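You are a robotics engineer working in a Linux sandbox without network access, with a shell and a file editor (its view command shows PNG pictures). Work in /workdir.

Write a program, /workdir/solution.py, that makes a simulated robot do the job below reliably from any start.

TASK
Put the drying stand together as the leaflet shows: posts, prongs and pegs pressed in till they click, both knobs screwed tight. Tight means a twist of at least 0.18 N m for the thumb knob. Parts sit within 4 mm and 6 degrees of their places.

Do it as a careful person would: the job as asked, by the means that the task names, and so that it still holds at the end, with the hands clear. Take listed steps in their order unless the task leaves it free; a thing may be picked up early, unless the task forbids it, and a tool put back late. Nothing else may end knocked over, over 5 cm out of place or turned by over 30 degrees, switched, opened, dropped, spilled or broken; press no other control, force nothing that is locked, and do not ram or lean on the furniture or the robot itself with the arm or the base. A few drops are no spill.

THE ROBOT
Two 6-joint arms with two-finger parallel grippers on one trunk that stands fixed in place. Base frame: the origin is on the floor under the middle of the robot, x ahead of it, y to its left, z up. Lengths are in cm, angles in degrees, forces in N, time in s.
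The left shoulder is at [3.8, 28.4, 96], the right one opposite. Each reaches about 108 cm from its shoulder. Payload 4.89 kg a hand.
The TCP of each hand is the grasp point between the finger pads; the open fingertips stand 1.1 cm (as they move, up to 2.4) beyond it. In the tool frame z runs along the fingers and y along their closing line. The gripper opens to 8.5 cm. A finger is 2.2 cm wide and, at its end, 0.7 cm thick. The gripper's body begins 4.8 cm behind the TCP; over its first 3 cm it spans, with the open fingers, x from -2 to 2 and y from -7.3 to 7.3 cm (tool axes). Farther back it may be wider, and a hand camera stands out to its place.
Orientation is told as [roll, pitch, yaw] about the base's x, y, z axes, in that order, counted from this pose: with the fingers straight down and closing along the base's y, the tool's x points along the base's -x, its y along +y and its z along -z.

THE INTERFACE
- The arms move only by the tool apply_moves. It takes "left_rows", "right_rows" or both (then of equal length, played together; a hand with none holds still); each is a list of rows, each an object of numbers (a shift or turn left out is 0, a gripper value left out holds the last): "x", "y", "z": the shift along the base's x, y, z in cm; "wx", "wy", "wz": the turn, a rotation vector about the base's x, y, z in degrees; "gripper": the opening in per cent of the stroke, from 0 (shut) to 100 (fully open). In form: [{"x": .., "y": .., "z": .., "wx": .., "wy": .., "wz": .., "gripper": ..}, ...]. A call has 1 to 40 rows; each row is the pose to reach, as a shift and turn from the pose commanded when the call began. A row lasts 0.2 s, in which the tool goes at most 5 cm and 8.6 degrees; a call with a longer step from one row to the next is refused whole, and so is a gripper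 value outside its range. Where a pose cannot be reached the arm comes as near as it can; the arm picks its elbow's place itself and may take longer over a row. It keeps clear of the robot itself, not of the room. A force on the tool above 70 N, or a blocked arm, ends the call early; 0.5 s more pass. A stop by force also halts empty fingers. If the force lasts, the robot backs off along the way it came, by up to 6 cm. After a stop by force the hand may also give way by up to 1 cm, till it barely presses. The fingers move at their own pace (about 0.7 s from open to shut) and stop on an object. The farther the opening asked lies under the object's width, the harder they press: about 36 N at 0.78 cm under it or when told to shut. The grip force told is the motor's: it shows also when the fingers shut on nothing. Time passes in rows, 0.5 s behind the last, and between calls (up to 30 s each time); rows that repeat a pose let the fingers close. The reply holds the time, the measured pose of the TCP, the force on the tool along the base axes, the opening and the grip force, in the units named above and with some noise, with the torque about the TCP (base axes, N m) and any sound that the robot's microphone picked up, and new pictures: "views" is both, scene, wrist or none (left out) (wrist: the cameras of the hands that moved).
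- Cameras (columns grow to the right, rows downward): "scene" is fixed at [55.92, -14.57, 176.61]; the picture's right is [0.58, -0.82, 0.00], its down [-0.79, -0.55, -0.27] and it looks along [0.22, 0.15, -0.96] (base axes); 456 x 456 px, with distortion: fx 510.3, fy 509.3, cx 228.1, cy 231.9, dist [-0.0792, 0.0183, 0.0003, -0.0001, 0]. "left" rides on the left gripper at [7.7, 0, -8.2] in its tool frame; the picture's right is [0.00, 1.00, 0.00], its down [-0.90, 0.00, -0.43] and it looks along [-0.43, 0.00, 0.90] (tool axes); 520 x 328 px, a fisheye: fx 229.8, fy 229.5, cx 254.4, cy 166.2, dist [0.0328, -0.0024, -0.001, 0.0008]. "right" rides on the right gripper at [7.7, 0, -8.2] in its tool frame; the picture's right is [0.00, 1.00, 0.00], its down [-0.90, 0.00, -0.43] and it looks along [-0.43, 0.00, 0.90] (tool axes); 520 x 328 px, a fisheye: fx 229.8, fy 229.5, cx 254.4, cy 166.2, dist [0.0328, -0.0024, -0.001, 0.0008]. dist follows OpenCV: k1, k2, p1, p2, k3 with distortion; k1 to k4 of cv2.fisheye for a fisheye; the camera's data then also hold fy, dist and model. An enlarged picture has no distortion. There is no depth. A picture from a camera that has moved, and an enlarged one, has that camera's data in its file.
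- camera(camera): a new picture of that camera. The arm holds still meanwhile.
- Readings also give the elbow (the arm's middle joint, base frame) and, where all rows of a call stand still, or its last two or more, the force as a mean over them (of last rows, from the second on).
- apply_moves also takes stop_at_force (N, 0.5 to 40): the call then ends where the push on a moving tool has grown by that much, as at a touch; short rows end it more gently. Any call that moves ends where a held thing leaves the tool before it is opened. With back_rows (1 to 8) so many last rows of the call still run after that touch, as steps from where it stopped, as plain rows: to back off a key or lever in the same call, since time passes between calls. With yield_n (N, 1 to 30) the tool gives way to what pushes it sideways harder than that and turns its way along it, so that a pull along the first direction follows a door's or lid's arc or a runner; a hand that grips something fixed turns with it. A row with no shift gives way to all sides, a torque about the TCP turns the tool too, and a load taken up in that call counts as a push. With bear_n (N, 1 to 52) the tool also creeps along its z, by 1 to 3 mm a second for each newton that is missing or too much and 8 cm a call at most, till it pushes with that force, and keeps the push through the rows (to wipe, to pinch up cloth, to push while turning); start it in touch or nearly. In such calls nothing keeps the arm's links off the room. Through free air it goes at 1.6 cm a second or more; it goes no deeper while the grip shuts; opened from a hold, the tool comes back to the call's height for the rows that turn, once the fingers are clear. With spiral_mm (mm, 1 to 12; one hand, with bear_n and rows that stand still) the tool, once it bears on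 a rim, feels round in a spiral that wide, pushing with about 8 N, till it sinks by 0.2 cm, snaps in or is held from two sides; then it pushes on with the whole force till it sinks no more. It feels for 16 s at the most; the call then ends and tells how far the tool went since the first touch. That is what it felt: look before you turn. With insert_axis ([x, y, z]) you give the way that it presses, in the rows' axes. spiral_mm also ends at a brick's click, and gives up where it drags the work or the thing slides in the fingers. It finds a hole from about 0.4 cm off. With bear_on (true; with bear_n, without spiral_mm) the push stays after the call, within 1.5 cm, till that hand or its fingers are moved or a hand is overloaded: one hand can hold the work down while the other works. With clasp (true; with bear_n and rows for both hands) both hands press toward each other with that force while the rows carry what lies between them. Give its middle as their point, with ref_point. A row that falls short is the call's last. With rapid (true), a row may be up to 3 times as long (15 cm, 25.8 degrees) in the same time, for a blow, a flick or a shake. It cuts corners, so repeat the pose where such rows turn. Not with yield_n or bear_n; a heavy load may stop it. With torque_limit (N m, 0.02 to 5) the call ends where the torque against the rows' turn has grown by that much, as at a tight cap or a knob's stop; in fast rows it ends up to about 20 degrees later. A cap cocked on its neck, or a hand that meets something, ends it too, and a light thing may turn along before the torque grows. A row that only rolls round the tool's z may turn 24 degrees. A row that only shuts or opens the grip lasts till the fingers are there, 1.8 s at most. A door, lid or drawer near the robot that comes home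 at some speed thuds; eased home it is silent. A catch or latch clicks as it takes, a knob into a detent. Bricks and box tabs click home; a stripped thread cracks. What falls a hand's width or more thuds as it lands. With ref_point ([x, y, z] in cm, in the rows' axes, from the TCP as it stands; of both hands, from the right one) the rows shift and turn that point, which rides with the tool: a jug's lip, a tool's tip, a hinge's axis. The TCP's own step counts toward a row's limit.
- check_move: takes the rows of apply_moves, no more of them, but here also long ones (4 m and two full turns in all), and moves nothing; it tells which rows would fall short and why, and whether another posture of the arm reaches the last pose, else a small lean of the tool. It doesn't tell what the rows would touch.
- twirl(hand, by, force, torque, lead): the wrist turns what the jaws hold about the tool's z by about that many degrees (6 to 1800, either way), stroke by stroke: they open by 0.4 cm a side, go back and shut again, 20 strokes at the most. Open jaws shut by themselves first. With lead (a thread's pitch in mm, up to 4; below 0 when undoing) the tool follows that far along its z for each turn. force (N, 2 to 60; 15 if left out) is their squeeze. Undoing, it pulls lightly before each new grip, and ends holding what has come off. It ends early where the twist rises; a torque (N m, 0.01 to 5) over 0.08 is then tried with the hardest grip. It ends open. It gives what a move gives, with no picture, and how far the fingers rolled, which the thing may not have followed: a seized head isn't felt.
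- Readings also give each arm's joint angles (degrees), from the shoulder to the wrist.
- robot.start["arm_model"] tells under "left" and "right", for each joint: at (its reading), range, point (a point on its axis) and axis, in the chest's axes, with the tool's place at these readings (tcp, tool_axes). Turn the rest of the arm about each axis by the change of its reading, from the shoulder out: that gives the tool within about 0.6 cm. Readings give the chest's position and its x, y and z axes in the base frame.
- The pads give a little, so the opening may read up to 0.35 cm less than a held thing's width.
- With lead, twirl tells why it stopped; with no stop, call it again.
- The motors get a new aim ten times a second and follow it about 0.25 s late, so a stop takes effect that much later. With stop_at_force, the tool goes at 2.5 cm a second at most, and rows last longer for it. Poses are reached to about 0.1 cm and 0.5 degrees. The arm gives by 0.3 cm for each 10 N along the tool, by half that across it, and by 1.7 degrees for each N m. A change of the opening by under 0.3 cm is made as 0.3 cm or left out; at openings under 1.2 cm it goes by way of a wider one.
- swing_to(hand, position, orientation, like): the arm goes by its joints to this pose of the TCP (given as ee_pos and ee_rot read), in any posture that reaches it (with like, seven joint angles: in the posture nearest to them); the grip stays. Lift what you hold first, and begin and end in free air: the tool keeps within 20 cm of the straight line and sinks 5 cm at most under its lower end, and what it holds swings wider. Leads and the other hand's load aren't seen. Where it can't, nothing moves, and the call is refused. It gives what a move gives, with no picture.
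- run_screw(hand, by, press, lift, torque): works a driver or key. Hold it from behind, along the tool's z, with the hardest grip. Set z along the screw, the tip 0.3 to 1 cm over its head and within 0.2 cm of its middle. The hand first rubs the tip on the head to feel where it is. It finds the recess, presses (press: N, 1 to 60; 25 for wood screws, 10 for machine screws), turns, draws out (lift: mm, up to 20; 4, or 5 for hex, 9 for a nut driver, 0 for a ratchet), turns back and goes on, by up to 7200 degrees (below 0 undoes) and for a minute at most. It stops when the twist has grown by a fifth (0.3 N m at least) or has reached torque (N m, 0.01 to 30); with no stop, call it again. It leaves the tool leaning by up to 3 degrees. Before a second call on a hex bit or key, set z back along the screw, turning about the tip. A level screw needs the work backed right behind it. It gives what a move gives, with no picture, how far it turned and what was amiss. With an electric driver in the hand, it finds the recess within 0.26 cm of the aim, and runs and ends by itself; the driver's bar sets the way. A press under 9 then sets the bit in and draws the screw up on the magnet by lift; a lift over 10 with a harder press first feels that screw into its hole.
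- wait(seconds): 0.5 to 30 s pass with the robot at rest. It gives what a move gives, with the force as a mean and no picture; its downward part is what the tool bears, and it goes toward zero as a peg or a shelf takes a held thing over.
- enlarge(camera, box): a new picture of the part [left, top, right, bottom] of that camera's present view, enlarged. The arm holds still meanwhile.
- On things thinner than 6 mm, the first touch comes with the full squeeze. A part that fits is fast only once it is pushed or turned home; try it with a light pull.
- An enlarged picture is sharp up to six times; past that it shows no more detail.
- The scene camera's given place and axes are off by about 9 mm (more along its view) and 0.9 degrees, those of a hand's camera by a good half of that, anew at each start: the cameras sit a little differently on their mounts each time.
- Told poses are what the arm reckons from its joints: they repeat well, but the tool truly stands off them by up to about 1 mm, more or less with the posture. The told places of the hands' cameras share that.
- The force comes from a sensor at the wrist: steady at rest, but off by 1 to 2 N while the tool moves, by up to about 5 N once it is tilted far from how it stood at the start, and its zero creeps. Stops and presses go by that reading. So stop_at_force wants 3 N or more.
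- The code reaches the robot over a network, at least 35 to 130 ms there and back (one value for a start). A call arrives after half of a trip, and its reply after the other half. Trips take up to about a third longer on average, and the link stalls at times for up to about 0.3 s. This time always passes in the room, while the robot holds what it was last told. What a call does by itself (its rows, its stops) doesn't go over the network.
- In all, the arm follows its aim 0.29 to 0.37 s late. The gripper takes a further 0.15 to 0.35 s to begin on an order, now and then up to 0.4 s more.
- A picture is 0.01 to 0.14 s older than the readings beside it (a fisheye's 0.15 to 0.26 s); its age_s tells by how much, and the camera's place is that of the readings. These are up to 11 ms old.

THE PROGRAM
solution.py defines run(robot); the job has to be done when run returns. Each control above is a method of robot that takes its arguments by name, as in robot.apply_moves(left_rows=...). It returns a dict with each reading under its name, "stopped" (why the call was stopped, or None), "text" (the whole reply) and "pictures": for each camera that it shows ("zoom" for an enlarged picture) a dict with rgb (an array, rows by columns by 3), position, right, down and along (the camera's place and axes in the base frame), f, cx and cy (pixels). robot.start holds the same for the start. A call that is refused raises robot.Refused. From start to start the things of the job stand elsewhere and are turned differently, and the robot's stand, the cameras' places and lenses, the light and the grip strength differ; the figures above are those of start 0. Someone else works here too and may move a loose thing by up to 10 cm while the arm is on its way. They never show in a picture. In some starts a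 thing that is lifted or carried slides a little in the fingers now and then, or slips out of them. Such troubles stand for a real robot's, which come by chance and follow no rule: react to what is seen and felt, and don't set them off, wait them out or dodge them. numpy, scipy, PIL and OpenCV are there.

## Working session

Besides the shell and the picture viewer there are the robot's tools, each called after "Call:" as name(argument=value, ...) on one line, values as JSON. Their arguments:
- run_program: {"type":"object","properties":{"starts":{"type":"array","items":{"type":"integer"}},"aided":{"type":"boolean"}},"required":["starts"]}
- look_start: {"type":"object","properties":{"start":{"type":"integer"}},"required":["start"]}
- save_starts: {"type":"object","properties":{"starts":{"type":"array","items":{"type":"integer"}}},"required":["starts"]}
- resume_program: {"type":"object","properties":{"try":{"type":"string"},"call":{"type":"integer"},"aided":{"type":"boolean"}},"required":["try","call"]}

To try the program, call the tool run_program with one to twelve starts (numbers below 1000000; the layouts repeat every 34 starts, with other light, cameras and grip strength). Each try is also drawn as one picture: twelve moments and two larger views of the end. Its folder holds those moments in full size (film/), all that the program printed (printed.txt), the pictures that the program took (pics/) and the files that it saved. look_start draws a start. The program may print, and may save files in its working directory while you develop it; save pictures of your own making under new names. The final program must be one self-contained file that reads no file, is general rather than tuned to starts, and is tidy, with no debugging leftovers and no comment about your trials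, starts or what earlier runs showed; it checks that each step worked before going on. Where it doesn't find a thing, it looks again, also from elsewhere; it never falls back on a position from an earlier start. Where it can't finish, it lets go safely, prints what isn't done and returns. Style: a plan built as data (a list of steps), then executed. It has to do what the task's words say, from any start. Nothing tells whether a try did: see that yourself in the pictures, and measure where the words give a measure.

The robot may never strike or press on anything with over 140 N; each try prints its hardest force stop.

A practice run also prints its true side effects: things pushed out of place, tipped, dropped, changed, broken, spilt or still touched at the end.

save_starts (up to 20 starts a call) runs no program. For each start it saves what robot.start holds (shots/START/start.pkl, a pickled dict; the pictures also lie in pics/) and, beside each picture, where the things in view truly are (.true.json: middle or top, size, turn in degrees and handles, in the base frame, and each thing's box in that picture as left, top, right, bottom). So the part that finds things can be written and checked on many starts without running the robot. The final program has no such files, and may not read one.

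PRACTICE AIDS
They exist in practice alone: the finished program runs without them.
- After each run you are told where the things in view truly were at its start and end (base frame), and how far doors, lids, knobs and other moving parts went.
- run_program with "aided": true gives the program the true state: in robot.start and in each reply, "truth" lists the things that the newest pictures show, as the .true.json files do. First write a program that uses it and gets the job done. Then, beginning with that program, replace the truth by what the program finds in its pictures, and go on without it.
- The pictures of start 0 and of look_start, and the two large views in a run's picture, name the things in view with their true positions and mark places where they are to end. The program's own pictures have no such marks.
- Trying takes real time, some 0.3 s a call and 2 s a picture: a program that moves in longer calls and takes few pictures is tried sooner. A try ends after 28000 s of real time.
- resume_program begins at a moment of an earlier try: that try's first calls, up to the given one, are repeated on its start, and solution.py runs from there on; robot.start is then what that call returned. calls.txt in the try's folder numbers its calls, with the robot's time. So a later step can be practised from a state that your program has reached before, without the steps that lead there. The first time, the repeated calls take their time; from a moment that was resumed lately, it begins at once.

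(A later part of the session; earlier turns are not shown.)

```bash
cd /workdir; ls; ls src tools; wc -l src/*; cat tools/build.sh
```

```text
log008.pkl
pics
runs
shots
solution.py
src
start0
tools
src:
10_geometry.py
20_things.py
30_arm.py
40_planning.py
50_vision.py
60_body.py
70_cell.py
75_finding.py
80_handling.py
85_fitting.py
90_plan.py
dev_rec.py
exp_core.py

tools:
ba_base.py
build.sh
colstat.py
conv.py
ed.py
fake.py
layouts.py
lib.py
pr.sh
reach.py
rec.py
sheet.py
t1.py
t10.py
t11.py
t12.py
t2.py
t3.py
t4.py
t5.py
t6.py
t7.py
t8.py
t9.py
vis0.py
  164 src/10_geometry.py
  123 src/20_things.py
  141 src/30_arm.py
  292 src/40_planning.py
  310 src/50_vision.py
  141 src/60_body.py
   92 src/70_cell.py
  164 src/75_finding.py
  176 src/80_handling.py
  158 src/85_fitting.py
  103 src/90_plan.py
   68 src/dev_rec.py
   55 src/exp_core.py
 1987 total
#!/bin/bash
# build.sh [dev]
cd /workdir; cat src/[0-9]*.py > solution.py; [ "$1" = dev ] && cat src/dev_rec.py >> solution.py; python -c "import ast;ast.parse(open('/workdir/solution.py').read())"; python -m pyflakes solution.py 2>/dev/null | head; wc -l solution.py
```

```bash
cd /workdir; cat src/0*.py src/10_geometry.py src/20_things.py src/30_arm.py
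```

```text
"""Assemble the drying stand in the order of its leaflet.

Every thing is a small solid model.  The models are found in the pictures by colour and fitted
to their edges; they also serve as the obstacles for planning grips and paths.  Lengths are in
cm, angles in degrees, forces in N, and poses are 4 x 4 matrices in the robot's base frame.
"""
import itertools
from dataclasses import dataclass, field
from functools import cached_property

import cv2
import numpy as np
from scipy import ndimage
from scipy.optimize import least_squares
from scipy.spatial.transform import Rotation

# ---------------------------------------------------------------------------- geometry

UP = np.array([0.0, 0.0, 1.0])
TOOL_DOWN = np.diag([-1.0, 1.0, -1.0, 1.0])


def pose(shift=(0, 0, 0), turn=(0, 0, 0)):
    """The pose with this shift and this rotation vector."""
    result = np.eye(4)
    result[:3, :3] = cv2.Rodrigues(np.radians(np.asarray(turn, float)))[0]
    result[:3, 3] = shift
    return result


def yawed(angle):
    return pose(turn=(0, 0, angle))


def inverse(frame):
    return np.linalg.inv(frame)


def place(frame, points):
    """Points given in a frame (or in each of many frames), told in the base frame."""
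    points = np.asarray(points, float)
    if frame.ndim == 2:
        return points @ frame[:3, :3].T + frame[:3, 3]
    return points @ frame[:, :3, :3].transpose(0, 2, 1) + frame[:, None, :3, 3]


def shifted(frame, shift):
    result = np.array(frame)
    result[..., :3, 3] += shift
    return result


def turned(frame, turn, about):
    """A frame after a turn about a point."""
    return pose(about, turn) @ pose(-np.asarray(about)) @ frame


def turn_between(start, end):
    """The rotation vector that takes one frame's axes to another's."""
    change = end[..., :3, :3] @ np.swapaxes(start[..., :3, :3], -1, -2)
    return Rotation.from_matrix(change).as_rotvec(degrees=True)


def length(vector):
    return np.linalg.norm(vector, axis=-1)


def unit(vector):
    return vector / np.maximum(length(vector), 1e-9)[..., None]


def lean(frame):
    """The angle of a frame's z axis from the vertical."""
    return np.degrees(np.arccos(np.clip(frame[2, 2], -1, 1)))


def heading(frame):
    return np.degrees(np.arctan2(frame[1, 0], frame[0, 0]))


def circle(x, y, z, radius, count=32):
    angle = np.arange(count) * 2 * np.pi / count
    return np.c_[x + radius * np.cos(angle), y + radius * np.sin(angle), np.full(count, z)]


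def rectangle(x, y, z, half_x, half_y):
    return np.array([(x + a * half_x, y + b * half_y, z)
                     for a, b in ((1, 1), (-1, 1), (-1, -1), (1, -1))])


def grid(x_range, y_range, step):
    """Level shifts that fill two ranges."""
    x, y = np.meshgrid(np.arange(x_range[0], x_range[1] + 1e-6, step),
                       np.arange(y_range[0], y_range[1] + 1e-6, step))
    return np.c_[x.ravel(), y.ravel(), np.zeros(x.size)]


@dataclass
class Solid:
    """A convex piece: its corners for the cameras, and a box or cylinder for collisions."""
    corners: np.ndarray
    frame: np.ndarray
    half: np.ndarray
    is_round: bool
    colour: str = None

    def at(self, frame):
        return Solid(place(frame, self.corners), frame @ self.frame, self.half, self.is_round,
                     self.colour)

    def distance(self, points):
        beyond = np.abs((points - self.frame[:3, 3]) @ self.frame[:3, :3])
        if self.is_round:
            beyond = np.c_[np.hypot(beyond[:, 0], beyond[:, 1]), beyond[:, 2]] - self.half[1:]
        else:
            beyond -= self.half
        return length(np.maximum(beyond, 0)) + np.minimum(beyond.max(axis=1), 0)

    def entry(self, eye, rays):
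        """How far each ray from the eye runs before it meets this solid; infinite if it misses."""
        eye, rays = (eye - self.frame[:3, 3]) @ self.frame[:3, :3], rays @ self.frame[:3, :3] + 1e-9
        ends = np.sort([(-self.half - eye) / rays, (self.half - eye) / rays], axis=0)
        enter, leave = ends[0].max(axis=1), ends[1].min(axis=1)
        if self.is_round:
            square = (rays[:, :2] ** 2).sum(axis=1)
            closest = -(rays[:, :2] @ eye[:2]) / square
            chord = closest ** 2 - (eye[:2] @ eye[:2] - self.half[0] ** 2) / square
            chord = np.sign(chord) * np.sqrt(np.abs(chord))
            enter, leave = np.maximum(enter, closest - chord), np.minimum(leave, closest + chord)
        return np.where((enter < leave) & (leave > 0), enter, np.inf)


def box(x, y, z, colour=None):
    """The box that spans these three ranges."""
    spans = np.array([x, y, z], float)
    return Solid(np.array(list(itertools.product(*spans))), pose(spans.mean(axis=1)),
                 np.abs(spans[:, 1] - spans[:, 0]) / 2, False, colour)


def lathe(profile, colour=None, x=0.0, y=0.0):
    """The round solid with this convex profile of (height, radius) pairs."""
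    heights, radii = np.array(profile, float).T
    corners = np.vstack([circle(x, y, z, radius) for z, radius in profile])
    half = np.array([radii.max(), radii.max(), np.ptp(heights) / 2])
    return Solid(corners, pose((x, y, heights.min() + half[2])), half, True, colour)


def clearance(points, radii, solids, enough=3.0):
    """For each row of spheres, its least distance to the solids, up to what is enough."""
    flat = points.reshape(-1, 3)
    radii = np.broadcast_to(radii, points.shape[:-1]).ravel()
    least = np.full(len(flat), enough)
    reach = radii + enough
    x, y, z = flat.T.copy()
    for solid in solids:
        middle = solid.frame[:3, 3]
        extent = np.abs(solid.frame[:3, :3]) @ solid.half
        near = np.flatnonzero(z - reach < middle[2] + extent[2])
        near = near[np.abs(x[near] - middle[0]) - reach[near] < extent[0]]
        near = near[np.abs(y[near] - middle[1]) - reach[near] < extent[1]]
        if len(near):
            least[near] = np.minimum(least[near], solid.distance(flat[near]) - radii[near])
    return least.reshape(points.shape[:-1]).min(axis=-1)


# ---------------------------------------------------------------------------- the things

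TABLE = 74.0
BASE_TOP, SOCKET_DEPTH, PIN_LENGTH, POST_HEIGHT, RAIL_HEIGHT = 3.5, 2.7, 1.5, 17.0, 1.2
BOARD_TOP, RIDGE_TOP, BLOCK_TOP = 0.8, 1.8, 2.6
SOCKETS = [(12.0, 4.6), (-12.0, 4.6)]
PRONG_HOLES = [(-13.8, -3.0), (-7.0, -3.0)]
PEG_HOLES = [(-0.2, -3.0), (6.6, -3.0)]
RING, RING_HEIGHT = (13.4, -3.0), 0.8


@dataclass(eq=False)
class Shape:
    """A kind of thing.  Its frame has the origin at the middle of its foot and z up."""
    name: str
    solids: list
    width: float = 0.0
    symmetry: int = 1
    holes: list = field(default_factory=list)
    rims: list = field(default_factory=list)
    spheres: np.ndarray = None

    @cached_property
    def height(self):
        return max(solid.corners[:, 2].max() for solid in self.solids)

    @cached_property
    def girth(self):
        """About how long the thing's outline is."""
        return 2 * np.ptp(np.vstack([solid.corners for solid in self.solids]), axis=0).sum()


def column(low, high, radius):
    """Spheres that cover an upright rod."""
    heights = np.linspace(low + 0.6 * radius, high - 0.6 * radius,
                          int((high - low) / radius / 1.2) + 1)
    return np.array([(0, 0, z, 1.1 * radius) for z in heights])


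def slab(half_x, half_y, height, colour):
    """A box that is recognised by its top face."""
    return [box((-half_x, half_x), (-half_y, half_y), (0, height - 0.02)),
            box((-half_x, half_x), (-half_y, half_y), (height - 0.02, height), colour)]


def rod(name, height, pin, colour):
    solids = [lathe([(2.0, 0.65), (height - 0.3, 0.65), (height, 0.48)], colour),
              lathe([(PIN_LENGTH, 0.9), (1.56, 0.95), (1.9, 0.95), (2.0, 0.85)], colour),
              lathe([(0, 0.53 * pin), (0.45, pin), (PIN_LENGTH, pin)], colour)]
    spheres = np.vstack([column(0, PIN_LENGTH, pin), [(0, 0, 1.7, 1.0)], column(2, height, 0.65)])
    return Shape(name, solids, width=1.3, symmetry=0, spheres=spheres)


POST = Shape("post", [box((-0.9, 0.9), (-0.9, 0.9), (0, POST_HEIGHT), "wood"),
                      lathe([(POST_HEIGHT, 0.4), (19, 0.4)])],
             width=1.8, symmetry=4,
             spheres=np.vstack([column(0.3, POST_HEIGHT, 1.1), column(POST_HEIGHT, 19, 0.45)]))
PRONG = rod("prong", 15.0, 0.48, "cream")
PEG = rod("peg", 9.5, 0.39, "green")
RAIL = Shape("rail", slab(14, 1.1, RAIL_HEIGHT, "wood"),
             width=2.2, symmetry=2, holes=[circle(x, 0, RAIL_HEIGHT, 0.56) for x in (-12, 12)],
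             spheres=np.array([(x, y, 0.6, 0.8) for x in np.linspace(-13.4, 13.4, 25)
                               for y in (-0.5, 0.5)]))
RAIL_ON_EDGE = Shape("rail", slab(14, 0.6, 2.2, "wood"), width=1.2, symmetry=2,
                     spheres=np.array([(x, 0, z, 0.8) for x in np.linspace(-13.4, 13.4, 25)
                                       for z in (0.6, 1.6)]))
KNOB = Shape("knob", [lathe([(0, 1.41), (1.6, 1.46), (2.0, 1.26)], "cream")], width=3.0, symmetry=0,
             spheres=np.c_[circle(0, 0, 1.0, 0.55, 6), np.full(6, 1.15)])
HOLDER = Shape("holder", [lathe([(0, 2.7), (8.8, 2.7)], "steel")], width=5.4, symmetry=0,
               rims=[circle(0, 0, 8.8, 2.58)],
               spheres=np.vstack([np.c_[circle(0, 0, z, 1.7, 10), np.full(10, 1.15)]
                                  for z in np.linspace(0.9, 7.9, 6)]))
BASE = Shape("base", slab(17, 7, BASE_TOP, "white")
             + [lathe([(BASE_TOP, 3.4), (BASE_TOP + RING_HEIGHT, 3.4)], None, *RING)],
             holes=[rectangle(*at, BASE_TOP, 0.94, 0.94) for at in SOCKETS]
             + [circle(*at, BASE_TOP, 0.5) for at in PRONG_HOLES]
             + [circle(*at, BASE_TOP, 0.4) for at in PEG_HOLES])
BOARD = Shape("board", [box((-15.4, 15.4), (-8.5, 8.25), (0, BOARD_TOP), "board"),
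                        box((-15.4, 15.4), (3.0, 8.25), (BOARD_TOP, BLOCK_TOP), "board")]
              + [box((x - 0.5, x + 0.5), (-8.0, -4.6), (BOARD_TOP, RIDGE_TOP)) for x in (-8, 8)])
BOARD_SLOTS = [(shape, pose((x, 5.2, z))) for shape, x, z in (
    (POST, -12.5, 0.8), (POST, -7.5, 0.8), (PRONG, -2.5, 1.1), (PRONG, 2.5, 1.1),
    (PEG, 7.5, 1.1), (PEG, 12.5, 1.1))]
STOCKED_BOARD = Shape("board", BOARD.solids + [solid.at(slot) for shape, slot in BOARD_SLOTS
                                              for solid in shape.solids])
LEAFLET = Shape("leaflet", [box((-21, 21), (0, 0.1), (0, 29.7), "white").at(
    pose((0, 0, 0.6), (-30, 0, 0))), box((-21, 21), (15, 22), (0, 26))])
ROOM = [box((61, 140), (-110, 110), (0, TABLE)), box((122, 140), (-110, 110), (0, 200)),
        box((20, 140), (82, 110), (0, 200)), box((20, 140), (-110, -82), (0, 200)),
        box((-25, 22), (-50, 50), (0, 90))]


@dataclass(eq=False)
class Thing:
    """A thing on the table; while it is held it has a grip, once it is fitted a seat on the base."""
    shape: Shape
    pose: np.ndarray
    grip: np.ndarray = None
    seat: np.ndarray = None

    @property
    def solids(self):
        return [solid.at(self.pose) for solid in self.shape.solids]

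    @property
    def middle(self):
        return place(self.pose, (0, 0, self.shape.height / 2))


    @property
    def hinge(self):
        """The point, in its own frame, that the thing would turn about."""
        if self.grip is None:
            return self.shape.height / 2 * UP
        return place(self.grip, (0, 0, 0.5))


def resting(shape, level, yaw, roll=0):
    """The pose in which a thing, rolled about its x axis, lies on a level, its middle over the origin."""
    frame = yawed(yaw) @ pose(turn=(roll, 0, 0)) @ pose(-shape.height / 2 * UP)
    lowest = min(place(frame, solid.corners)[:, 2].min() for solid in shape.solids)
    return shifted(frame, (level - lowest) * UP)

# ---------------------------------------------------------------------------- the robot's shape

HANDS = ("left", "right")
SHOULDER = np.array([6.0, 42.0, 96.0])
UPPER_ARM, FOREARM, WRIST_OFFSET, WRIST_LINK, TOOL_LENGTH = 42.5, 39.2, 13.4, 10.0, 24.21
JOINT_LOW = np.array([-60.0, -45.0, 13.0, -30.0, 25.0, -171.0])
JOINT_HIGH = np.array([80.0, 100.0, 150.0, 230.0, 155.0, 171.0])
STROKE = 8.5
PAD_LENGTH, PAD_HALF_WIDTH = 3.75, 1.1
CAMERA = np.array([7.7, 0.0, -8.2])
MIRROR = np.diag([1.0, -1.0, 1.0, 1.0])


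def outward_to(hand, point):
    """The level direction from a hand's shoulder to a point."""
    return unit((point - SHOULDER * (1, 1 if hand == "left" else -1, 1)) * (1, 1, 0))


def arm_plane(swing):
    """The outward and the sideways direction of the left arm's plane."""
    cos, sin, zero = np.cos(swing), np.sin(swing), np.zeros_like(swing)
    return np.stack([cos, -sin, zero], -1), np.stack([sin, cos, zero], -1)


def in_plane(angle, outward):
    return np.sin(angle)[:, None] * outward + np.cos(angle)[:, None] * UP


def forward(hand, joints):
    """The tool poses of these joint angles, and the centres of the arm's collision spheres."""
    q = np.radians(np.atleast_2d(joints)).T
    outward, side = arm_plane(q[0])
    elbow = SHOULDER + UPPER_ARM * in_plane(q[1], outward)
    wrist = elbow + FOREARM * in_plane(q[1] + q[2], outward)
    pitch = q[1] + q[2] - q[3] + np.pi / 2
    link = in_plane(pitch, outward)
    knee = wrist - WRIST_OFFSET * side
    hub = knee + WRIST_LINK * link
    z = np.sin(q[4])[:, None] * in_plane(pitch + np.pi / 2, outward) - np.cos(q[4])[:, None] * side
    x = -np.cos(q[5])[:, None] * link + np.sin(q[5])[:, None] * np.cross(z, link)
    tools = np.tile(np.eye(4), (len(x), 1, 1))
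    tools[:, :3] = np.stack([x, np.cross(z, x), z, hub + TOOL_LENGTH * z], -1)
    centres = np.stack([elbow + share * (wrist - elbow) for share in np.linspace(0, 1, 7)]
                       + [elbow - 7 * side, elbow - 15 * side, wrist + 3 * side, wrist - 7 * side,
                          knee, knee - 3 * link, knee + 5 * link, hub, hub - 3 * z, hub + 4 * z], 1)
    if hand == "right":
        return MIRROR @ tools @ MIRROR, centres * (1, -1, 1)
    return tools, centres


ARM_RADII = np.array([7.5, 6, 6, 6, 6, 6, 6, 7.5, 7.5, 6, 6, 6, 6, 6, 5.5, 5.5, 5.2])


def solve(hand, tools):
    """The elbow-up joint angles for these tool poses; NaN where a pose is out of reach."""
    tools = np.asarray(tools).reshape(-1, 4, 4)
    if hand == "right":
        tools = MIRROR @ tools @ MIRROR
    x, z = tools[:, :3, 0], tools[:, :3, 2]
    hub = tools[:, :3, 3] - TOOL_LENGTH * z - SHOULDER
    with np.errstate(invalid="ignore"):
        swing = -np.arctan2(hub[:, 1], hub[:, 0]) - np.arcsin(WRIST_OFFSET / length(hub[:, :2]))
        outward, side = arm_plane(swing)
        pitch = np.arctan2(-z[:, 2], (z * outward).sum(1))
        link = in_plane(pitch, outward)
        wrist = hub - WRIST_LINK * link
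        out, high = (wrist * outward).sum(1), wrist[:, 2]
        bend = np.arccos((out ** 2 + high ** 2 - UPPER_ARM ** 2 - FOREARM ** 2)
                         / (2 * UPPER_ARM * FOREARM))
        lift = np.arctan2(out, high) - np.arctan2(FOREARM * np.sin(bend),
                                                  UPPER_ARM + FOREARM * np.cos(bend))
        roll = np.arctan2((x * np.cross(z, link)).sum(1), -(x * link).sum(1))
        return np.degrees(np.stack([swing, lift, bend, lift + bend + np.pi / 2 - pitch,
                                    np.arccos(-(z * side).sum(1)), roll], 1))


def in_range(joints):
    pitch = joints[..., 1] + joints[..., 2] - joints[..., 3] + 90
    return (((joints >= JOINT_LOW) & (joints <= JOINT_HIGH)).all(axis=-1)
            & (pitch > 10) & (pitch < 145))


def knuckle(gap):
    """Where a finger's linkage ends, as (y, z) in the tool frame."""
    y = 0.77 + gap / 2
    return y, np.sqrt(5.75 ** 2 - (y - 1.32) ** 2) - 7.75


def fingertip(gap):
    return knuckle(gap)[1] + 4.45


def hand_spheres(gap):
    """Rows of (x, y, z, radius) that cover the hand at this opening."""
    y, z = knuckle(gap)
    tip = fingertip(gap)
    finger = [(x, gap / 2 + 0.35, tip - back, 0.45)
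              for x in (-0.75, 0, 0.75) for back in (0.35, 1.1, 1.9, 2.7, 3.4)]
    finger += [(x, y + out, z + ahead, 0.95) for x in (-0.7, 0.7)
               for out, ahead in ((0.2, 0), (0.9, -0.3), (1.8, -0.65))]
    finger += [(x, y + 0.2, z + 1.0, 0.7) for x in (-0.6, 0.6)]
    finger += [(x, y + share * (1.32 - y) + 0.2, z + share * (-7.75 - z), 0.9)
               for x in (-1.3, 1.3) for share in (0.05, 0.3, 0.55)]
    outer = np.array([5.6 + 0.13 * gap, -7.0 - 0.2 * (gap - 3)])
    finger += [(x, *(outer + share * (np.array([y + 1.8, z - 0.65]) - outer)), 1.1)
               for x in (-0.5, 0.5) for share in (0, 0.25, 0.5, 0.75)]
    finger += [(x, across, -6.2, 1.5) for x in (-0.9, 0.9) for across in (0.8, 2.4)]
    finger += [(0, 4.0, -8.2, 2.0), (0, 1.8, -8.3, 3.0)]
    finger = np.array(finger)
    body = [(0, 0, -11, 4.4), (0, 0, -14, 4.6), (0, 0, -17, 4.8), (5.5, 0, -11.5, 2.2),
            (8.4, 0, -9.7, 2.9)]
    return np.vstack([finger, finger * (1, -1, 1, 1), body])


def hand_clearance(tools, spheres, solids):
    return clearance(place(tools, spheres[:, :3]), spheres[:, 3], solids)


def arm_clearance(hand, joints, spheres, solids):
    """The clearance of the arm and of the spheres that ride on its tool; -9 if out of range."""
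    result = np.full(len(joints), -9.0)
    good = in_range(joints)
    if good.any():
        tools, centres = forward(hand, joints[good])
        result[good] = np.minimum(hand_clearance(tools, spheres, solids),
                                  clearance(centres, ARM_RADII, solids))
    return result


def arm_solids(hand, tool):
    """An arm that stands still, as an obstacle for the other one."""
    centres = np.vstack([forward(hand, solve(hand, tool))[1][0],
                         place(tool, [(0, 0, -12), (0, 0, -4), CAMERA])])
    return [box(*np.c_[centre - 7.5, centre + 7.5]) for centre in centres]


def tool_pose(position, azimuth, tilt):
    """The tool leaning by tilt, its fingers pointing down and toward azimuth."""
    return pose(position, (0, 0, azimuth)) @ pose(turn=(0, -tilt, 0)) @ TOOL_DOWN
cat: 'src/0*.py': No such file or directory
```

```bash
cd /workdir; cat src/40_planning.py src/50_vision.py
```

```text
# ---------------------------------------------------------------------------- planning

TILTS = {0: 0.5, 12: 0.1, 22: 0.0, 31: 0.1, 39: 0.4, 46: 0.8, 53: 1.5, 60: 2.5,
         -12: 0.9, -24: 1.5, -36: 2.5}
PAD_HEIGHTS = {"post": (15.2, 16.4), "prong": (13.0, 13.9), "peg": (7.5, 8.4), "holder": (7.4, 8.2)}
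APPROACH, LIFT = 6.0, 2.8
SAFE = 2.0


def grips(shape):
    """Ways to hold a part, each a tool pose in the part's frame with a cost."""
    tip = fingertip(shape.width)
    for tilt, cost in TILTS.items():
        sin, cos = np.sin(np.radians(tilt)), np.cos(np.radians(tilt))
        if shape.name in PAD_HEIGHTS:
            for rank, height in enumerate(PAD_HEIGHTS[shape.name]):
                grip = tool_pose((0, 0, height), 0, tilt) @ pose((0, 0, PAD_LENGTH / 2 - tip))
                yield grip, cost + 0.5 * rank
        elif shape is KNOB and abs(tilt) < 50:
            across = 0.4 * sin
            back = (0.85 - (PAD_HALF_WIDTH - abs(across)) * abs(sin)) / cos
            yield tool_pose((0, 0, 1.2), 0, tilt) @ pose((-across, 0, back - tip)), abs(tilt) / 25
        elif shape.name == "rail" and abs(tilt) < 40:
            for along, (depth, depth_cost) in itertools.product((5, 4, 6.5, 2.5, 0),
                                                                ((1.5, 0), (0.9, 0.4))):
                edge = (-along, 0, shape.height - depth + PAD_HALF_WIDTH * abs(sin))
                unseen = max(0, 4.5 + min(tilt, 0) / 6 - along)
                yield (tool_pose(edge, 0, tilt) @ pose((0, 0, -tip)),
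                       abs(tilt) / 25 + depth_cost + 0.5 * unseen + 0.05 * along)


def shallow_grips(shape):
    """Ways to take a part that lies on its side, so that it can then be stood up."""
    depth, tip = min(shape.width / 2 - 0.24, 1.4), fingertip(shape.width)
    heights = [0.8 * shape.height, 0.62 * shape.height]
    for height, tilt in itertools.product(heights, (46, 55, 64, 72, -46, -55, -64, -72)):
        across = np.sign(tilt) * (depth - PAD_HALF_WIDTH * np.cos(np.radians(tilt)))
        yield tool_pose((across, 0, height), 0, tilt) @ pose((0, 0, -tip)), abs(abs(tilt) - 60) / 15 + (tilt < 0)


def equivalents(shape, frame, step=10):
    """All poses in which a part looks the same as in this one."""
    count = shape.symmetry or 360 // step
    return np.array([frame @ yawed(360 * i / count) for i in range(count)])


def opening(shape):
    """How far the fingers open to take a part or to leave it."""
    return shape.width + 1.3


def load_spheres(shape, grip):
    """The spheres of a part that is held with this grip, in the tool frame."""
    return np.c_[place(inverse(grip), shape.spheres[:, :3]), shape.spheres[:, 3]]


def strain(joints):
    """A cost for postures near the arm's limits."""
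    return (np.maximum(0, 32 - joints[..., 2]) / 10 + np.maximum(0, np.abs(joints[..., 5]) - 120) / 60
            + np.abs(joints[..., 4] - 90) / 60 + np.abs(joints[..., 5]) / 500)


def crowding(room):
    """A cost for a small clearance; infinite for none."""
    return np.where(room > 0.08, 3 * np.maximum(0, 1 - room / 1.2) ** 2, np.inf)


@dataclass
class Visit:
    """The tool's pose where it takes or leaves a part, and the shift that frees the open hand.

    For a knob, sweep is how far the hand can turn it from there in one stroke.
    """
    tool: np.ndarray
    away: np.ndarray
    cost: float
    sweep: float = 0.0


def room_to_work(hand, shape, joints, solids):
    """The arm's clearance with the fingers on a part, and with them opened from it."""
    spheres = np.vstack([hand_spheres(shape.width), hand_spheres(opening(shape))])
    return arm_clearance(hand, joints, spheres, solids)


def best_visit(hand, shape, grip, frames, rise, solids):
    """The best of these poses of a part for a grip; the part has to go up and down by rise."""
    tools = frames @ grip
    low, high = solve(hand, tools), solve(hand, shifted(tools, rise * UP))
    keep = in_range(low) & in_range(high) & (np.abs(low - high).max(axis=1) < 60)
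    if not keep.any():
        return None
    frames, tools, low, high = frames[keep], tools[keep], low[keep], high[keep]
    spread = hand_spheres(opening(shape))
    loaded = np.vstack([hand_spheres(shape.width), load_spheres(shape, grip)])
    room = np.minimum(room_to_work(hand, shape, low + (high - low) / rise, solids),
                      arm_clearance(hand, high, loaded, solids))
    cost = (crowding(room) + crowding(room_to_work(hand, shape, low, solids)) / 4
            + np.maximum(strain(low), strain(high)))
    best = None
    for i in np.argsort(cost)[:4]:
        if np.isinf(cost[i]) or (best and best.cost <= cost[i]):
            break
        own = [solid.at(frames[i]) for solid in shape.solids]
        for rank, way in enumerate((-tools[i, :3, 2], frames[i, :3, 2], UP)):
            line = np.array([shifted(tools[i], way * far) for far in np.linspace(0.9, APPROACH, 8)])
            joints = solve(hand, line)
            others = arm_clearance(hand, joints, spread, solids)
            if np.abs(joints - low[i]).max() < 60 and hand_clearance(line, spread, own).min() > 0:
                total = (cost[i] - crowding(room[i]) + crowding(min(room[i], others.min()))
                         + crowding(others[-1] - 0.3) / 2 + 0.2 * rank)
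                if total < (best.cost if best else np.inf):
                    best = Visit(tools[i], way * APPROACH, float(total))
    return best


def best_sweep(hand, grip, frame, rise, solids):
    """The visit from which a hand can turn a knob in this pose farthest clockwise."""
    frames = equivalents(KNOB, frame)[::-1]
    joints, landing = solve(hand, frames @ grip), solve(hand, shifted(frames @ grip, UP))
    free = in_range(landing) & (np.maximum(strain(joints), strain(landing)) < 2.2)
    free &= np.minimum(room_to_work(hand, KNOB, joints, solids) + 0.6,
                       room_to_work(hand, KNOB, landing, solids)) > 0.7
    onward = free & np.roll(free, -1) & (np.abs(joints - np.roll(joints, -1, axis=0)).max(axis=1) < 22)
    sweeps = np.array([10 * np.cumprod(np.roll(onward, -i)[:27]).sum() for i in range(len(frames))])
    for i in np.argsort(-sweeps, kind="stable")[:8]:
        visit = sweeps[i] >= 60 and best_visit(hand, KNOB, grip, frames[i][None], rise, solids)
        if visit:
            return Visit(visit.tool, visit.away, visit.cost / 2 + 300 / sweeps[i], sweeps[i])
    return None


@dataclass
class Goal:
    """A pose for a part, to which it comes straight down by rise."""
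    frame: np.ndarray
    rise: float
    is_screwed: bool = False

    def visit(self, hand, shape, grip, solids):
        if self.is_screwed:
            return best_sweep(hand, grip, self.frame, self.rise, solids)
        return best_visit(hand, shape, grip, equivalents(shape, self.frame), self.rise, solids)


@dataclass
class Transfer:
    """A way to take a part to a goal."""
    part: Thing
    goal: Goal
    hand: str
    grip: np.ndarray
    pick: Visit
    cost: float


def plan_transfer(part, goal, solids):
    """The easiest way for either hand to take a part to a goal, or None."""
    shape, best = part.shape, None
    choices = shallow_grips(shape) if lean(part.pose) > 55 else grips(shape)
    for (grip, cost), hand in itertools.product(sorted(choices, key=lambda choice: choice[1]), HANDS):
        if best and best.cost <= cost + 0.5:
            break
        pick = Goal(part.pose, LIFT).visit(hand, shape, grip, solids)
        if not pick or (best and best.cost <= cost + pick.cost):
            continue
        leave = goal.visit(hand, shape, grip, solids)
        if leave and not (best and best.cost <= cost + pick.cost + leave.cost):
            best = Transfer(part, goal, hand, grip, pick, cost + pick.cost + leave.cost)
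    return best


def free_spots(shape, yaw, solids):
    """Poses on the table with room all round in which a part may stand for a while, the nearest first."""
    spots = sorted(grid((69, 84), (-27, 33), 3), key=lambda spot: np.hypot(2 * (spot[0] - 72), spot[1]))
    for spot in spots:
        frame = pose(spot + TABLE * UP, (0, 0, yaw))
        points = place(frame, shape.spheres[:, :3])
        if points[:, 0].min() > 66 and clearance(points, shape.spheres[:, 3], solids, 4.0) > 3.5:
            yield frame


def plan_relay(part, goal, solids):
    """A way to lay a part flat on the table where it can be taken to its goal from, or None."""
    shape = RAIL if part.shape is RAIL_ON_EDGE else part.shape
    others = [solid for solid in solids if not any(solid is fixed for fixed in ROOM)]
    for spot in itertools.islice(free_spots(shape, 90, others), 12):
        frames = [spot]
        if part.shape is RAIL_ON_EDGE:
            frames = [shifted(resting(part.shape, TABLE, 90, roll), spot[:3, 3] * (1, 1, 0))
                      for roll in (42, -42)]
        for frame in frames:
            transfer = plan_transfer(part, Goal(frame, LIFT), solids)
            if transfer and plan_transfer(Thing(shape, spot), goal, solids):
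                return transfer
    return None


class Router:
    """Finds a path in joint space on which the arm, the hand and its load keep clear."""

    SPREAD = np.array([9.0, 12.0, 18.0, 20.0, 18.0, 35.0])
    WEIGHT = np.array([1.5, 1.5, 1.0, 0.6, 0.6, 0.45])

    def __init__(self, hand, spheres, solids, start, goal):
        self.hand, self.spheres, self.solids = hand, spheres, solids
        self.ends = solve(hand, np.array([start, goal]))
        self.end_points = np.array([start[:3, 3], goal[:3, 3]])
        self.end_room = self.room(self.ends)[0]
        self.random = np.random.default_rng(0)

    def room(self, joints):
        tools, centres = forward(self.hand, joints)
        return np.minimum(hand_clearance(tools, self.spheres, self.solids),
                          clearance(centres, ARM_RADII, self.solids)), tools[:, :3, 3]

    def is_free(self, first, second):
        """Whether a straight piece keeps SAFE, or near the ends nearly the room found there."""
        count = int(self.distance(first, second) / 0.8) + 2
        joints = np.linspace(first, second, count)
        for part in (joints[::5], joints):
            room, points = self.room(part)
            far = length(points[:, None] - self.end_points)
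            wanted = np.minimum(SAFE, (self.end_room - 0.25 * np.abs(self.end_room) - 0.02
                                       + 0.1 * far).min(axis=1))
            if (room < wanted).any():
                return False
        return True

    def distance(self, first, second):
        return length((first - second) * self.WEIGHT)

    def sample(self):
        while True:
            share = self.random.choice([0, 1, self.random.random()])
            joints = self.ends[0] + share * (self.ends[1] - self.ends[0])
            joints = joints + self.SPREAD * self.random.normal(size=6) * self.random.uniform(0.1, 1.2)
            joints[1] -= self.random.uniform(0, 10)
            if in_range(joints):
                return joints

    def escapes(self):
        """Postures straight above and behind either end, the nearest first."""
        for far, tool in itertools.product((4, 8, 13, 20, 28), forward(self.hand, self.ends)[0]):
            home = -outward_to(self.hand, tool[:3, 3])
            for way in (UP, -tool[:3, 2], UP + 0.5 * home, 0.4 * UP + home):
                joints = solve(self.hand, shifted(tool, far * unit(way)))[0]
                if in_range(joints):
                    yield joints

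    def connect(self, tries=1200):
        """Grow a tree from either end until the two can be joined."""
        trees = [[[self.ends[0]]], [[self.ends[1]]]]
        for joints in itertools.chain(self.escapes(), (self.sample() for _ in range(tries))):
            if self.room(joints[None])[0][0] < min(self.end_room.min(), SAFE) - 0.1:
                continue
            branches = []
            for tree in trees:
                nearest = sorted(tree, key=lambda branch: self.distance(branch[-1], joints))[:2]
                branch = next((b for b in nearest if self.is_free(b[-1], joints)), None)
                if branch:
                    tree.append(branch + [joints])
                    branches.append(branch)
            if len(branches) == 2:
                return branches[0] + [joints] + branches[1][::-1]
        return None

    def shorten(self, path):
        for _ in range(25):
            i = self.random.integers(1, len(path) - 1)
            before, after = path[i - 1], path[i + 1]
            if self.is_free(before, after):
                del path[i]
                if len(path) == 2:
                    break
                continue
            toward = before + self.random.random() * (after - before)
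            nearer = path[i] + self.random.uniform(0.15, 0.5) * (toward - path[i])
            if self.is_free(before, nearer) and self.is_free(nearer, after):
                path[i] = nearer
        return path

    def path(self):
        """The corners of a free path from the start to the goal, or None."""
        if np.isnan(self.ends).any():
            return None
        if self.is_free(*self.ends):
            return list(self.ends)
        path = self.connect()
        return path and self.shorten(path)


# ---------------------------------------------------------------------------- seeing

# A colour is a stretch in the plane (log R/G, log G/B), counted from the grey of the mat.
COLOURS = {"white": ((-0.06, -0.02), (0.015, 0.015), 0.028),
           "rim": ((-0.05, -0.05), (0.03, 0.03), 0.045),
           "steel": ((-0.04, -0.04), (0.27, 0.33), 0.07),
           "cream": ((0.0, 0.17), (0.09, 0.35), 0.04),
           "wood": ((0.15, 0.23), (0.29, 0.44), 0.035),
           "board": ((0.2, 0.14), (0.3, 0.26), 0.028),
           "green": ((-0.18, 0.25), (-0.29, 0.41), 0.055)}
TONES = np.array([[0.3, 2, 0], [0.5, -2, 2], [0.2, 0, -2]], np.float32)
PIXEL_OFFSET = 0.25
WHITE_LEVEL = 264


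@dataclass
class Camera:
    """What has been learnt about a camera: the error of its mount, and its colour cast."""
    mount: np.ndarray = field(default_factory=lambda: np.zeros(6))
    grey: np.ndarray = None


class View:
    """One picture with its lens, and the spheres of the robot that hide part of it."""

    def __init__(self, picture, camera, screens):
        self.camera, self.screens = camera, screens
        left, _, right = np.linalg.svd(np.c_[picture["right"], picture["down"], picture["along"]])
        self.told = pose(picture["position"])
        self.told[:3, :3] = left @ right
        self.model, self.distortion = picture.get("model"), picture.get("dist")
        self.focal = np.array([picture["f"], picture.get("fy", picture["f"])])
        self.centre = np.array([picture["cx"], picture["cy"]]) - PIXEL_OFFSET * bool(self.model)
        self.blur = 1.0 if self.model else 1.6
        rgb = picture["rgb"].astype(np.float32)
        self.size = np.array(rgb.shape[1::-1])
        self.tones = rgb @ TONES
        light = -np.log(1 - cv2.GaussianBlur(rgb, (0, 0), 0.6 * self.blur) / WHITE_LEVEL)
        red, green, blue = cv2.split(np.log(light + 0.015))
        self.hues = cv2.merge([red - green, green - blue, green])
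        if camera.grey is None:
            camera.grey = self.commonest_hue()
        self.hues[..., :2] -= camera.grey

    @property
    def frame(self):
        return self.told @ pose(self.camera.mount[:3], self.camera.mount[3:])

    @property
    def eye(self):
        return self.frame[:3, 3]

    def pixels(self, points):
        frame = self.frame
        local = (points - frame[:3, 3]) @ frame[:3, :3]
        flat, depth, k = local[..., :2], local[..., 2:], self.distortion
        if self.model == "fisheye":
            radius = length(flat)[..., None] + 1e-9
            angle = np.minimum(np.arctan2(radius, depth), 1.5)
            flat = flat / radius * angle * np.polyval([*k[::-1], 1], angle ** 2)
        else:
            flat = flat / np.maximum(depth, 0.01)
            if self.model:
                square = np.minimum((flat ** 2).sum(axis=-1, keepdims=True), 1)
                tangent = np.array([k[3], k[2]])
                flat = (flat * (np.polyval([k[4], k[1], k[0], 1], square) + 2 * (flat @ tangent)[..., None])
                        + square * tangent)
        return flat * self.focal + self.centre

    def within(self, pixels, margin=2.0):
        margin = np.asarray(margin)[..., None]
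        inside = ((pixels > margin) & (pixels < self.size - 1 - margin)).all(axis=-1)
        if self.model == "fisheye":
            inside &= length(pixels - self.centre) < 0.47 * self.size[0] - margin[..., 0]
        return inside

    @staticmethod
    def sample(layers, pixels):
        flat = pixels.reshape(-1, 2).astype(np.float32)
        padded = np.resize(flat, (len(flat) // 1000 + 1, 1000, 2))
        values = cv2.remap(layers, padded, None, cv2.INTER_LINEAR, borderMode=cv2.BORDER_REPLICATE)
        return values.reshape(-1, 3)[:len(flat)].reshape(*pixels.shape[:-1], 3)

    def commonest_hue(self):
        """The colour that most of the table's working area shows, which is the grey mat's."""
        pixels = self.pixels(grid((66, 96), (-25, 45), 1.0) + TABLE * UP)
        hues = self.sample(self.hues, pixels[self.within(pixels)])
        hues = hues[hues[:, 2] > -1.4, :2]
        alike = length(hues[::5, None] - hues) < 0.03
        return hues[alike[alike.sum(axis=1).argmax()]].mean(axis=0)

    def shows(self, points, solids):
        """Which points lie in the picture with neither the robot nor a solid in front."""
        eye = self.eye
        rays, far = unit(points - eye), length(points - eye)
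        free = self.within(self.pixels(points))
        centres = self.screens[:, :3] - eye
        along = rays @ centres.T
        free &= ~((along > 0) & (along - self.screens[:, 3] < far[:, None])
                  & (length(centres) ** 2 - along ** 2 < self.screens[:, 3] ** 2)).any(axis=1)
        for solid in solids:
            free &= solid.entry(eye, rays) > far - 0.15
        return free


def likeness(hues, colour):
    """How well these hues fit a colour, from 0 to 1; the hue of a highlight is less sure."""
    start, end, spread = COLOURS[colour]
    spread = spread * (1 + 4 * np.clip(hues[..., 2] - 0.15, 0, 1.2) ** 1.5)
    run, offset = np.subtract(end, start), hues[..., :2] - start
    offset = offset - np.clip(offset @ run / (run @ run), 0, 1)[..., None] * run
    return np.exp(-0.5 * (offset ** 2).sum(axis=-1) / spread ** 2)


def border_likeness(inner, outer, colour):
    """How well pairs of hues fit the inside and the outside of an edge of a thing of this colour."""
    step = inner[..., 2] - outer[..., 2]
    if colour == "hole":
        return np.clip(-step / 0.35, 0, 1)
    if colour in ("steel", "rim"):
        return np.minimum(1, length((inner - outer) * (3, 3, 1)) / 0.25) * likeness(inner, colour)
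    same_light = np.exp(-(np.maximum(step, 0) / 0.2) ** 2) if colour != "board" else 1
    return likeness(inner, colour) * (1 - likeness(outer, colour) * same_light)


@dataclass
class Edges:
    """Points on a thing's edges, in its frame, each with its tangent and the way to the outside."""
    points: np.ndarray
    tangents: np.ndarray
    outward: np.ndarray
    colours: np.ndarray

    def __getitem__(self, chosen):
        return Edges(*(values[chosen] for values in vars(self).values()))

    def __len__(self):
        return len(self.points)


def trace(polygon, normal, spacing, fewest, colour):
    """Evenly spaced edge points round a convex polygon; normal(points) is the plane's normal there."""
    sides = np.roll(polygon, -1, axis=0) - polygon
    run = np.r_[0, np.cumsum(length(sides))]
    count = int(max(fewest, run[-1] / spacing))
    along = (np.arange(count) + 0.5) * run[-1] / count
    side = np.searchsorted(run, along) - 1
    tangents = unit(sides[side])
    points = polygon[side] + (along - run[side])[:, None] * tangents
    outward = unit(np.cross(tangents, normal(points)))
    outward *= np.sign((outward * (points - polygon.mean(axis=0))).sum(axis=1))[:, None]
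    return Edges(points, tangents, outward, np.full(count, colour, "U8"))


def outline(shape, frame, eye, spacing, fewest=16):
    """The edges that a thing in this pose shows to the eye: its silhouette, holes and rims."""
    eye = place(inverse(frame), eye)
    found = []
    for solid in shape.solids:
        if not solid.colour:
            continue
        rays = unit(solid.corners - eye)
        axis = unit(rays.mean(axis=0))
        flat = (rays / np.maximum(rays @ axis, 0.02)[:, None]) @ np.linalg.svd(axis[None])[2][1:].T
        hull = cv2.convexHull(np.float32(1000 * flat), returnPoints=False)[:, 0]
        edges = trace(solid.corners[hull], lambda points: points - eye, spacing, fewest, solid.colour)
        rays = unit(edges.points + 0.04 * edges.outward - eye)
        bare = np.ones(len(edges), bool)
        for other in shape.solids:
            if other is not solid and other.colour == solid.colour:
                bare &= np.isinf(other.entry(eye, rays))
        found.append(edges[bare])
    for polygons, colour in ((shape.holes, "hole"), (shape.rims, "rim")):
        found += [trace(polygon, lambda points: UP, spacing, fewest, colour) for polygon in polygons
                  if unit(eye - polygon[0])[2] > 0.25]
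    return Edges(*map(np.concatenate, zip(*(vars(edges).values() for edges in found))))


def visible_outline(thing, view, things, spacing):
    edges = outline(thing.shape, thing.pose, view.eye, spacing)
    others = [solid for other in things if other is not thing for solid in other.solids]
    points = place(thing.pose, edges.points + 0.04 * edges.outward)
    return edges[view.shows(points, others + thing.solids)]


def measure_edges(view, frame, edges, reach):
    """Look across each edge point, up to reach to either side, for the edge in the picture.

    Gives the pixels found, the normals there, and how well each looks like the edge sought.
    """
    points = place(frame, edges.points)
    pixels = view.pixels(points)
    along = unit(view.pixels(points + 0.01 * edges.tangents @ frame[:3, :3].T) - pixels)
    normals = along[:, ::-1] * (1, -1)
    out = view.pixels(points + 0.01 * edges.outward @ frame[:3, :3].T) - pixels
    normals *= np.sign((normals * out).sum(axis=1))[:, None]
    radius = np.clip(reach * view.focal[0] / length(points - view.eye), 1.5 * view.blur, 40)
    depth = round(3.5 * view.blur)
    count = int(2 * radius.max()) + depth + 1
    offsets = np.arange(-count, count + 1) / 2
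    lines = pixels[:, None] + offsets[:, None] * normals[:, None]
    tones = sum(view.sample(view.tones, lines + side * along[:, None]) for side in (-1, 0, 1)) / 3
    slope = 2 * ndimage.gaussian_filter1d(tones, 1.3 * view.blur, axis=1, order=1)
    strength = length(slope)
    hues = view.sample(view.hues, lines)
    inner, outer = np.roll(hues, depth, axis=1), np.roll(hues, -depth, axis=1)
    fit = np.zeros(strength.shape)
    for colour in set(edges.colours):
        rows = edges.colours == colour
        fit[rows] = border_likeness(inner[rows], outer[rows], colour)
    peak = (strength >= np.roll(strength, 1, axis=1)) & (strength > np.roll(strength, -1, axis=1))
    peak &= (np.abs(offsets) <= radius[:, None]) & (strength > 2.5 / view.blur)
    merit = peak * np.sqrt(strength) * (fit + 0.1) * np.exp(-0.5 * (offsets / radius[:, None]) ** 2)
    rows, best = np.arange(len(edges)), merit[:, 1:-1].argmax(axis=1) + 1
    before, top, after = (strength[rows, best + step] for step in (-1, 0, 1))
    offset = offsets[best] + 0.25 * (before - after) / np.minimum(before - 2 * top + after, -1e-6)
    seen = pixels + offset[:, None] * normals
    found = (merit[rows, best] > 0) & view.within(seen, 3 * view.blur)
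    return np.where(found[:, None], seen, pixels), normals, found * (fit[rows, best] + 0.1) / 1.1


def refine(loose, views, things, reaches, cameras=()):
    """Fit things, and the mounts of cameras, to the edges in the views.

    loose maps each thing to how far it may well be off: three shifts and three turns, along
    its own axes and about its hinge.  Gives for each thing the share of its edges that fit, as
    a mean over their colours.
    """
    starts = {thing: thing.pose for thing in loose}
    scales = np.array([*loose.values()] + [(0.6, 0.6, 0.6, 0.6, 0.6, 0.6)] * len(cameras), float)

    def adopt(values):
        changes = values.reshape(-1, 6) * scales
        for (thing, start), change in zip(starts.items(), changes):
            thing.pose = start @ pose(thing.hinge + change[:3], change[3:]) @ pose(-thing.hinge)
        for camera, change in zip(cameras, changes[len(starts):]):
            camera.mount = change

    def misses(thing, view, edges, seen, normals):
        return ((view.pixels(place(thing.pose, edges.points)) - seen) * normals).sum(axis=1)

    def residuals(values):
        adopt(values)
        return np.concatenate([values] + [weight * misses(*sight) for sight, weight in weighted])

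    values = np.concatenate([np.zeros(6 * len(starts))] + [camera.mount / 0.6 for camera in cameras])
    for reach in reaches:
        sights = []
        for thing, view in itertools.product(loose, views):
            far = length(thing.middle - view.eye)
            spacing = max(5 * view.blur * far / view.focal[0], thing.shape.girth / 160)
            edges = visible_outline(thing, view, things, spacing)
            if len(edges):
                seen, normals, fit = measure_edges(view, thing.pose, edges, reach)
                noise = max(0.45 * view.blur, reach * view.focal[0] / far / 6)
                sights.append(((thing, view, edges, seen, normals), fit, noise))
        for _ in range(3):
            weighted = [(sight, np.sqrt(fit / (noise ** 2 + misses(*sight) ** 2 / 2) / 4))
                        for sight, fit, noise in sights]
            values = least_squares(residuals, values, method="lm", max_nfev=2).x
            adopt(values)
    tallies = {thing: {} for thing in loose}
    for sight, fit, noise in sights:
        good, colours = (fit > 0.3) * np.exp(-0.5 * (misses(*sight) / noise / 1.8) ** 2), sight[2].colours
        for colour in set(colours):
            tallies[sight[0]].setdefault(colour, []).extend(good[colours == colour])
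    return {thing: np.mean([np.mean(good) for good in kinds.values() if len(good) > 8] or [0.0])
            for thing, kinds in tallies.items()}


def scores_in(view, shape, frame, shifts, things, depth, count):
    """How well the colours on either side of a thing's edges fit, from 0 to 1, for each shift.

    Edges that cannot be seen count as a poor fit.
    """
    edges = outline(shape, frame, view.eye, shape.girth / 60, 4)
    edges = edges[np.unique(np.linspace(0, len(edges) - 1, count).astype(int))]
    points = place(frame, edges.points)
    across = depth * edges.outward @ frame[:3, :3].T
    spots = points + shifts[:, None]
    inner, outer = view.pixels(spots - across), view.pixels(spots + across)
    known = view.within(outer)
    if things is not None:
        known &= view.shows(points + shifts.mean(axis=0),
                            [solid for other in things for solid in other.solids])
    inner, outer = view.sample(view.hues, inner), view.sample(view.hues, outer)
    fit = np.zeros(known.shape)
    for colour in set(edges.colours):
        some = edges.colours == colour
        fit[:, some] = border_likeness(inner[:, some], outer[:, some], colour)
    weights = np.where(known, 1, 0.3)
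    return (weights * np.where(known, fit, 0.25)).sum(axis=1) / weights.sum(axis=1)


def search(shape, frames, shifts, views, depth, things=None):
    """Try a thing in these poses, each moved by these shifts; gives (score, pose), the best first.

    If the shifts are small, things may list what can hide it.
    """
    results = []
    for frame in frames:
        alive = shifts
        for count, survivors in ((14, 150), (90, 40))[len(shifts) < 300:]:
            scores = np.mean([scores_in(view, shape, frame, alive, things, depth, count)
                              for view in views], axis=0)
            best = np.argsort(-scores)[:survivors]
            alive, scores = alive[best], scores[best]
        results += [(score, shifted(frame, shift)) for score, shift in zip(scores, alive)]
    return sorted(results, key=lambda result: -result[0])
```

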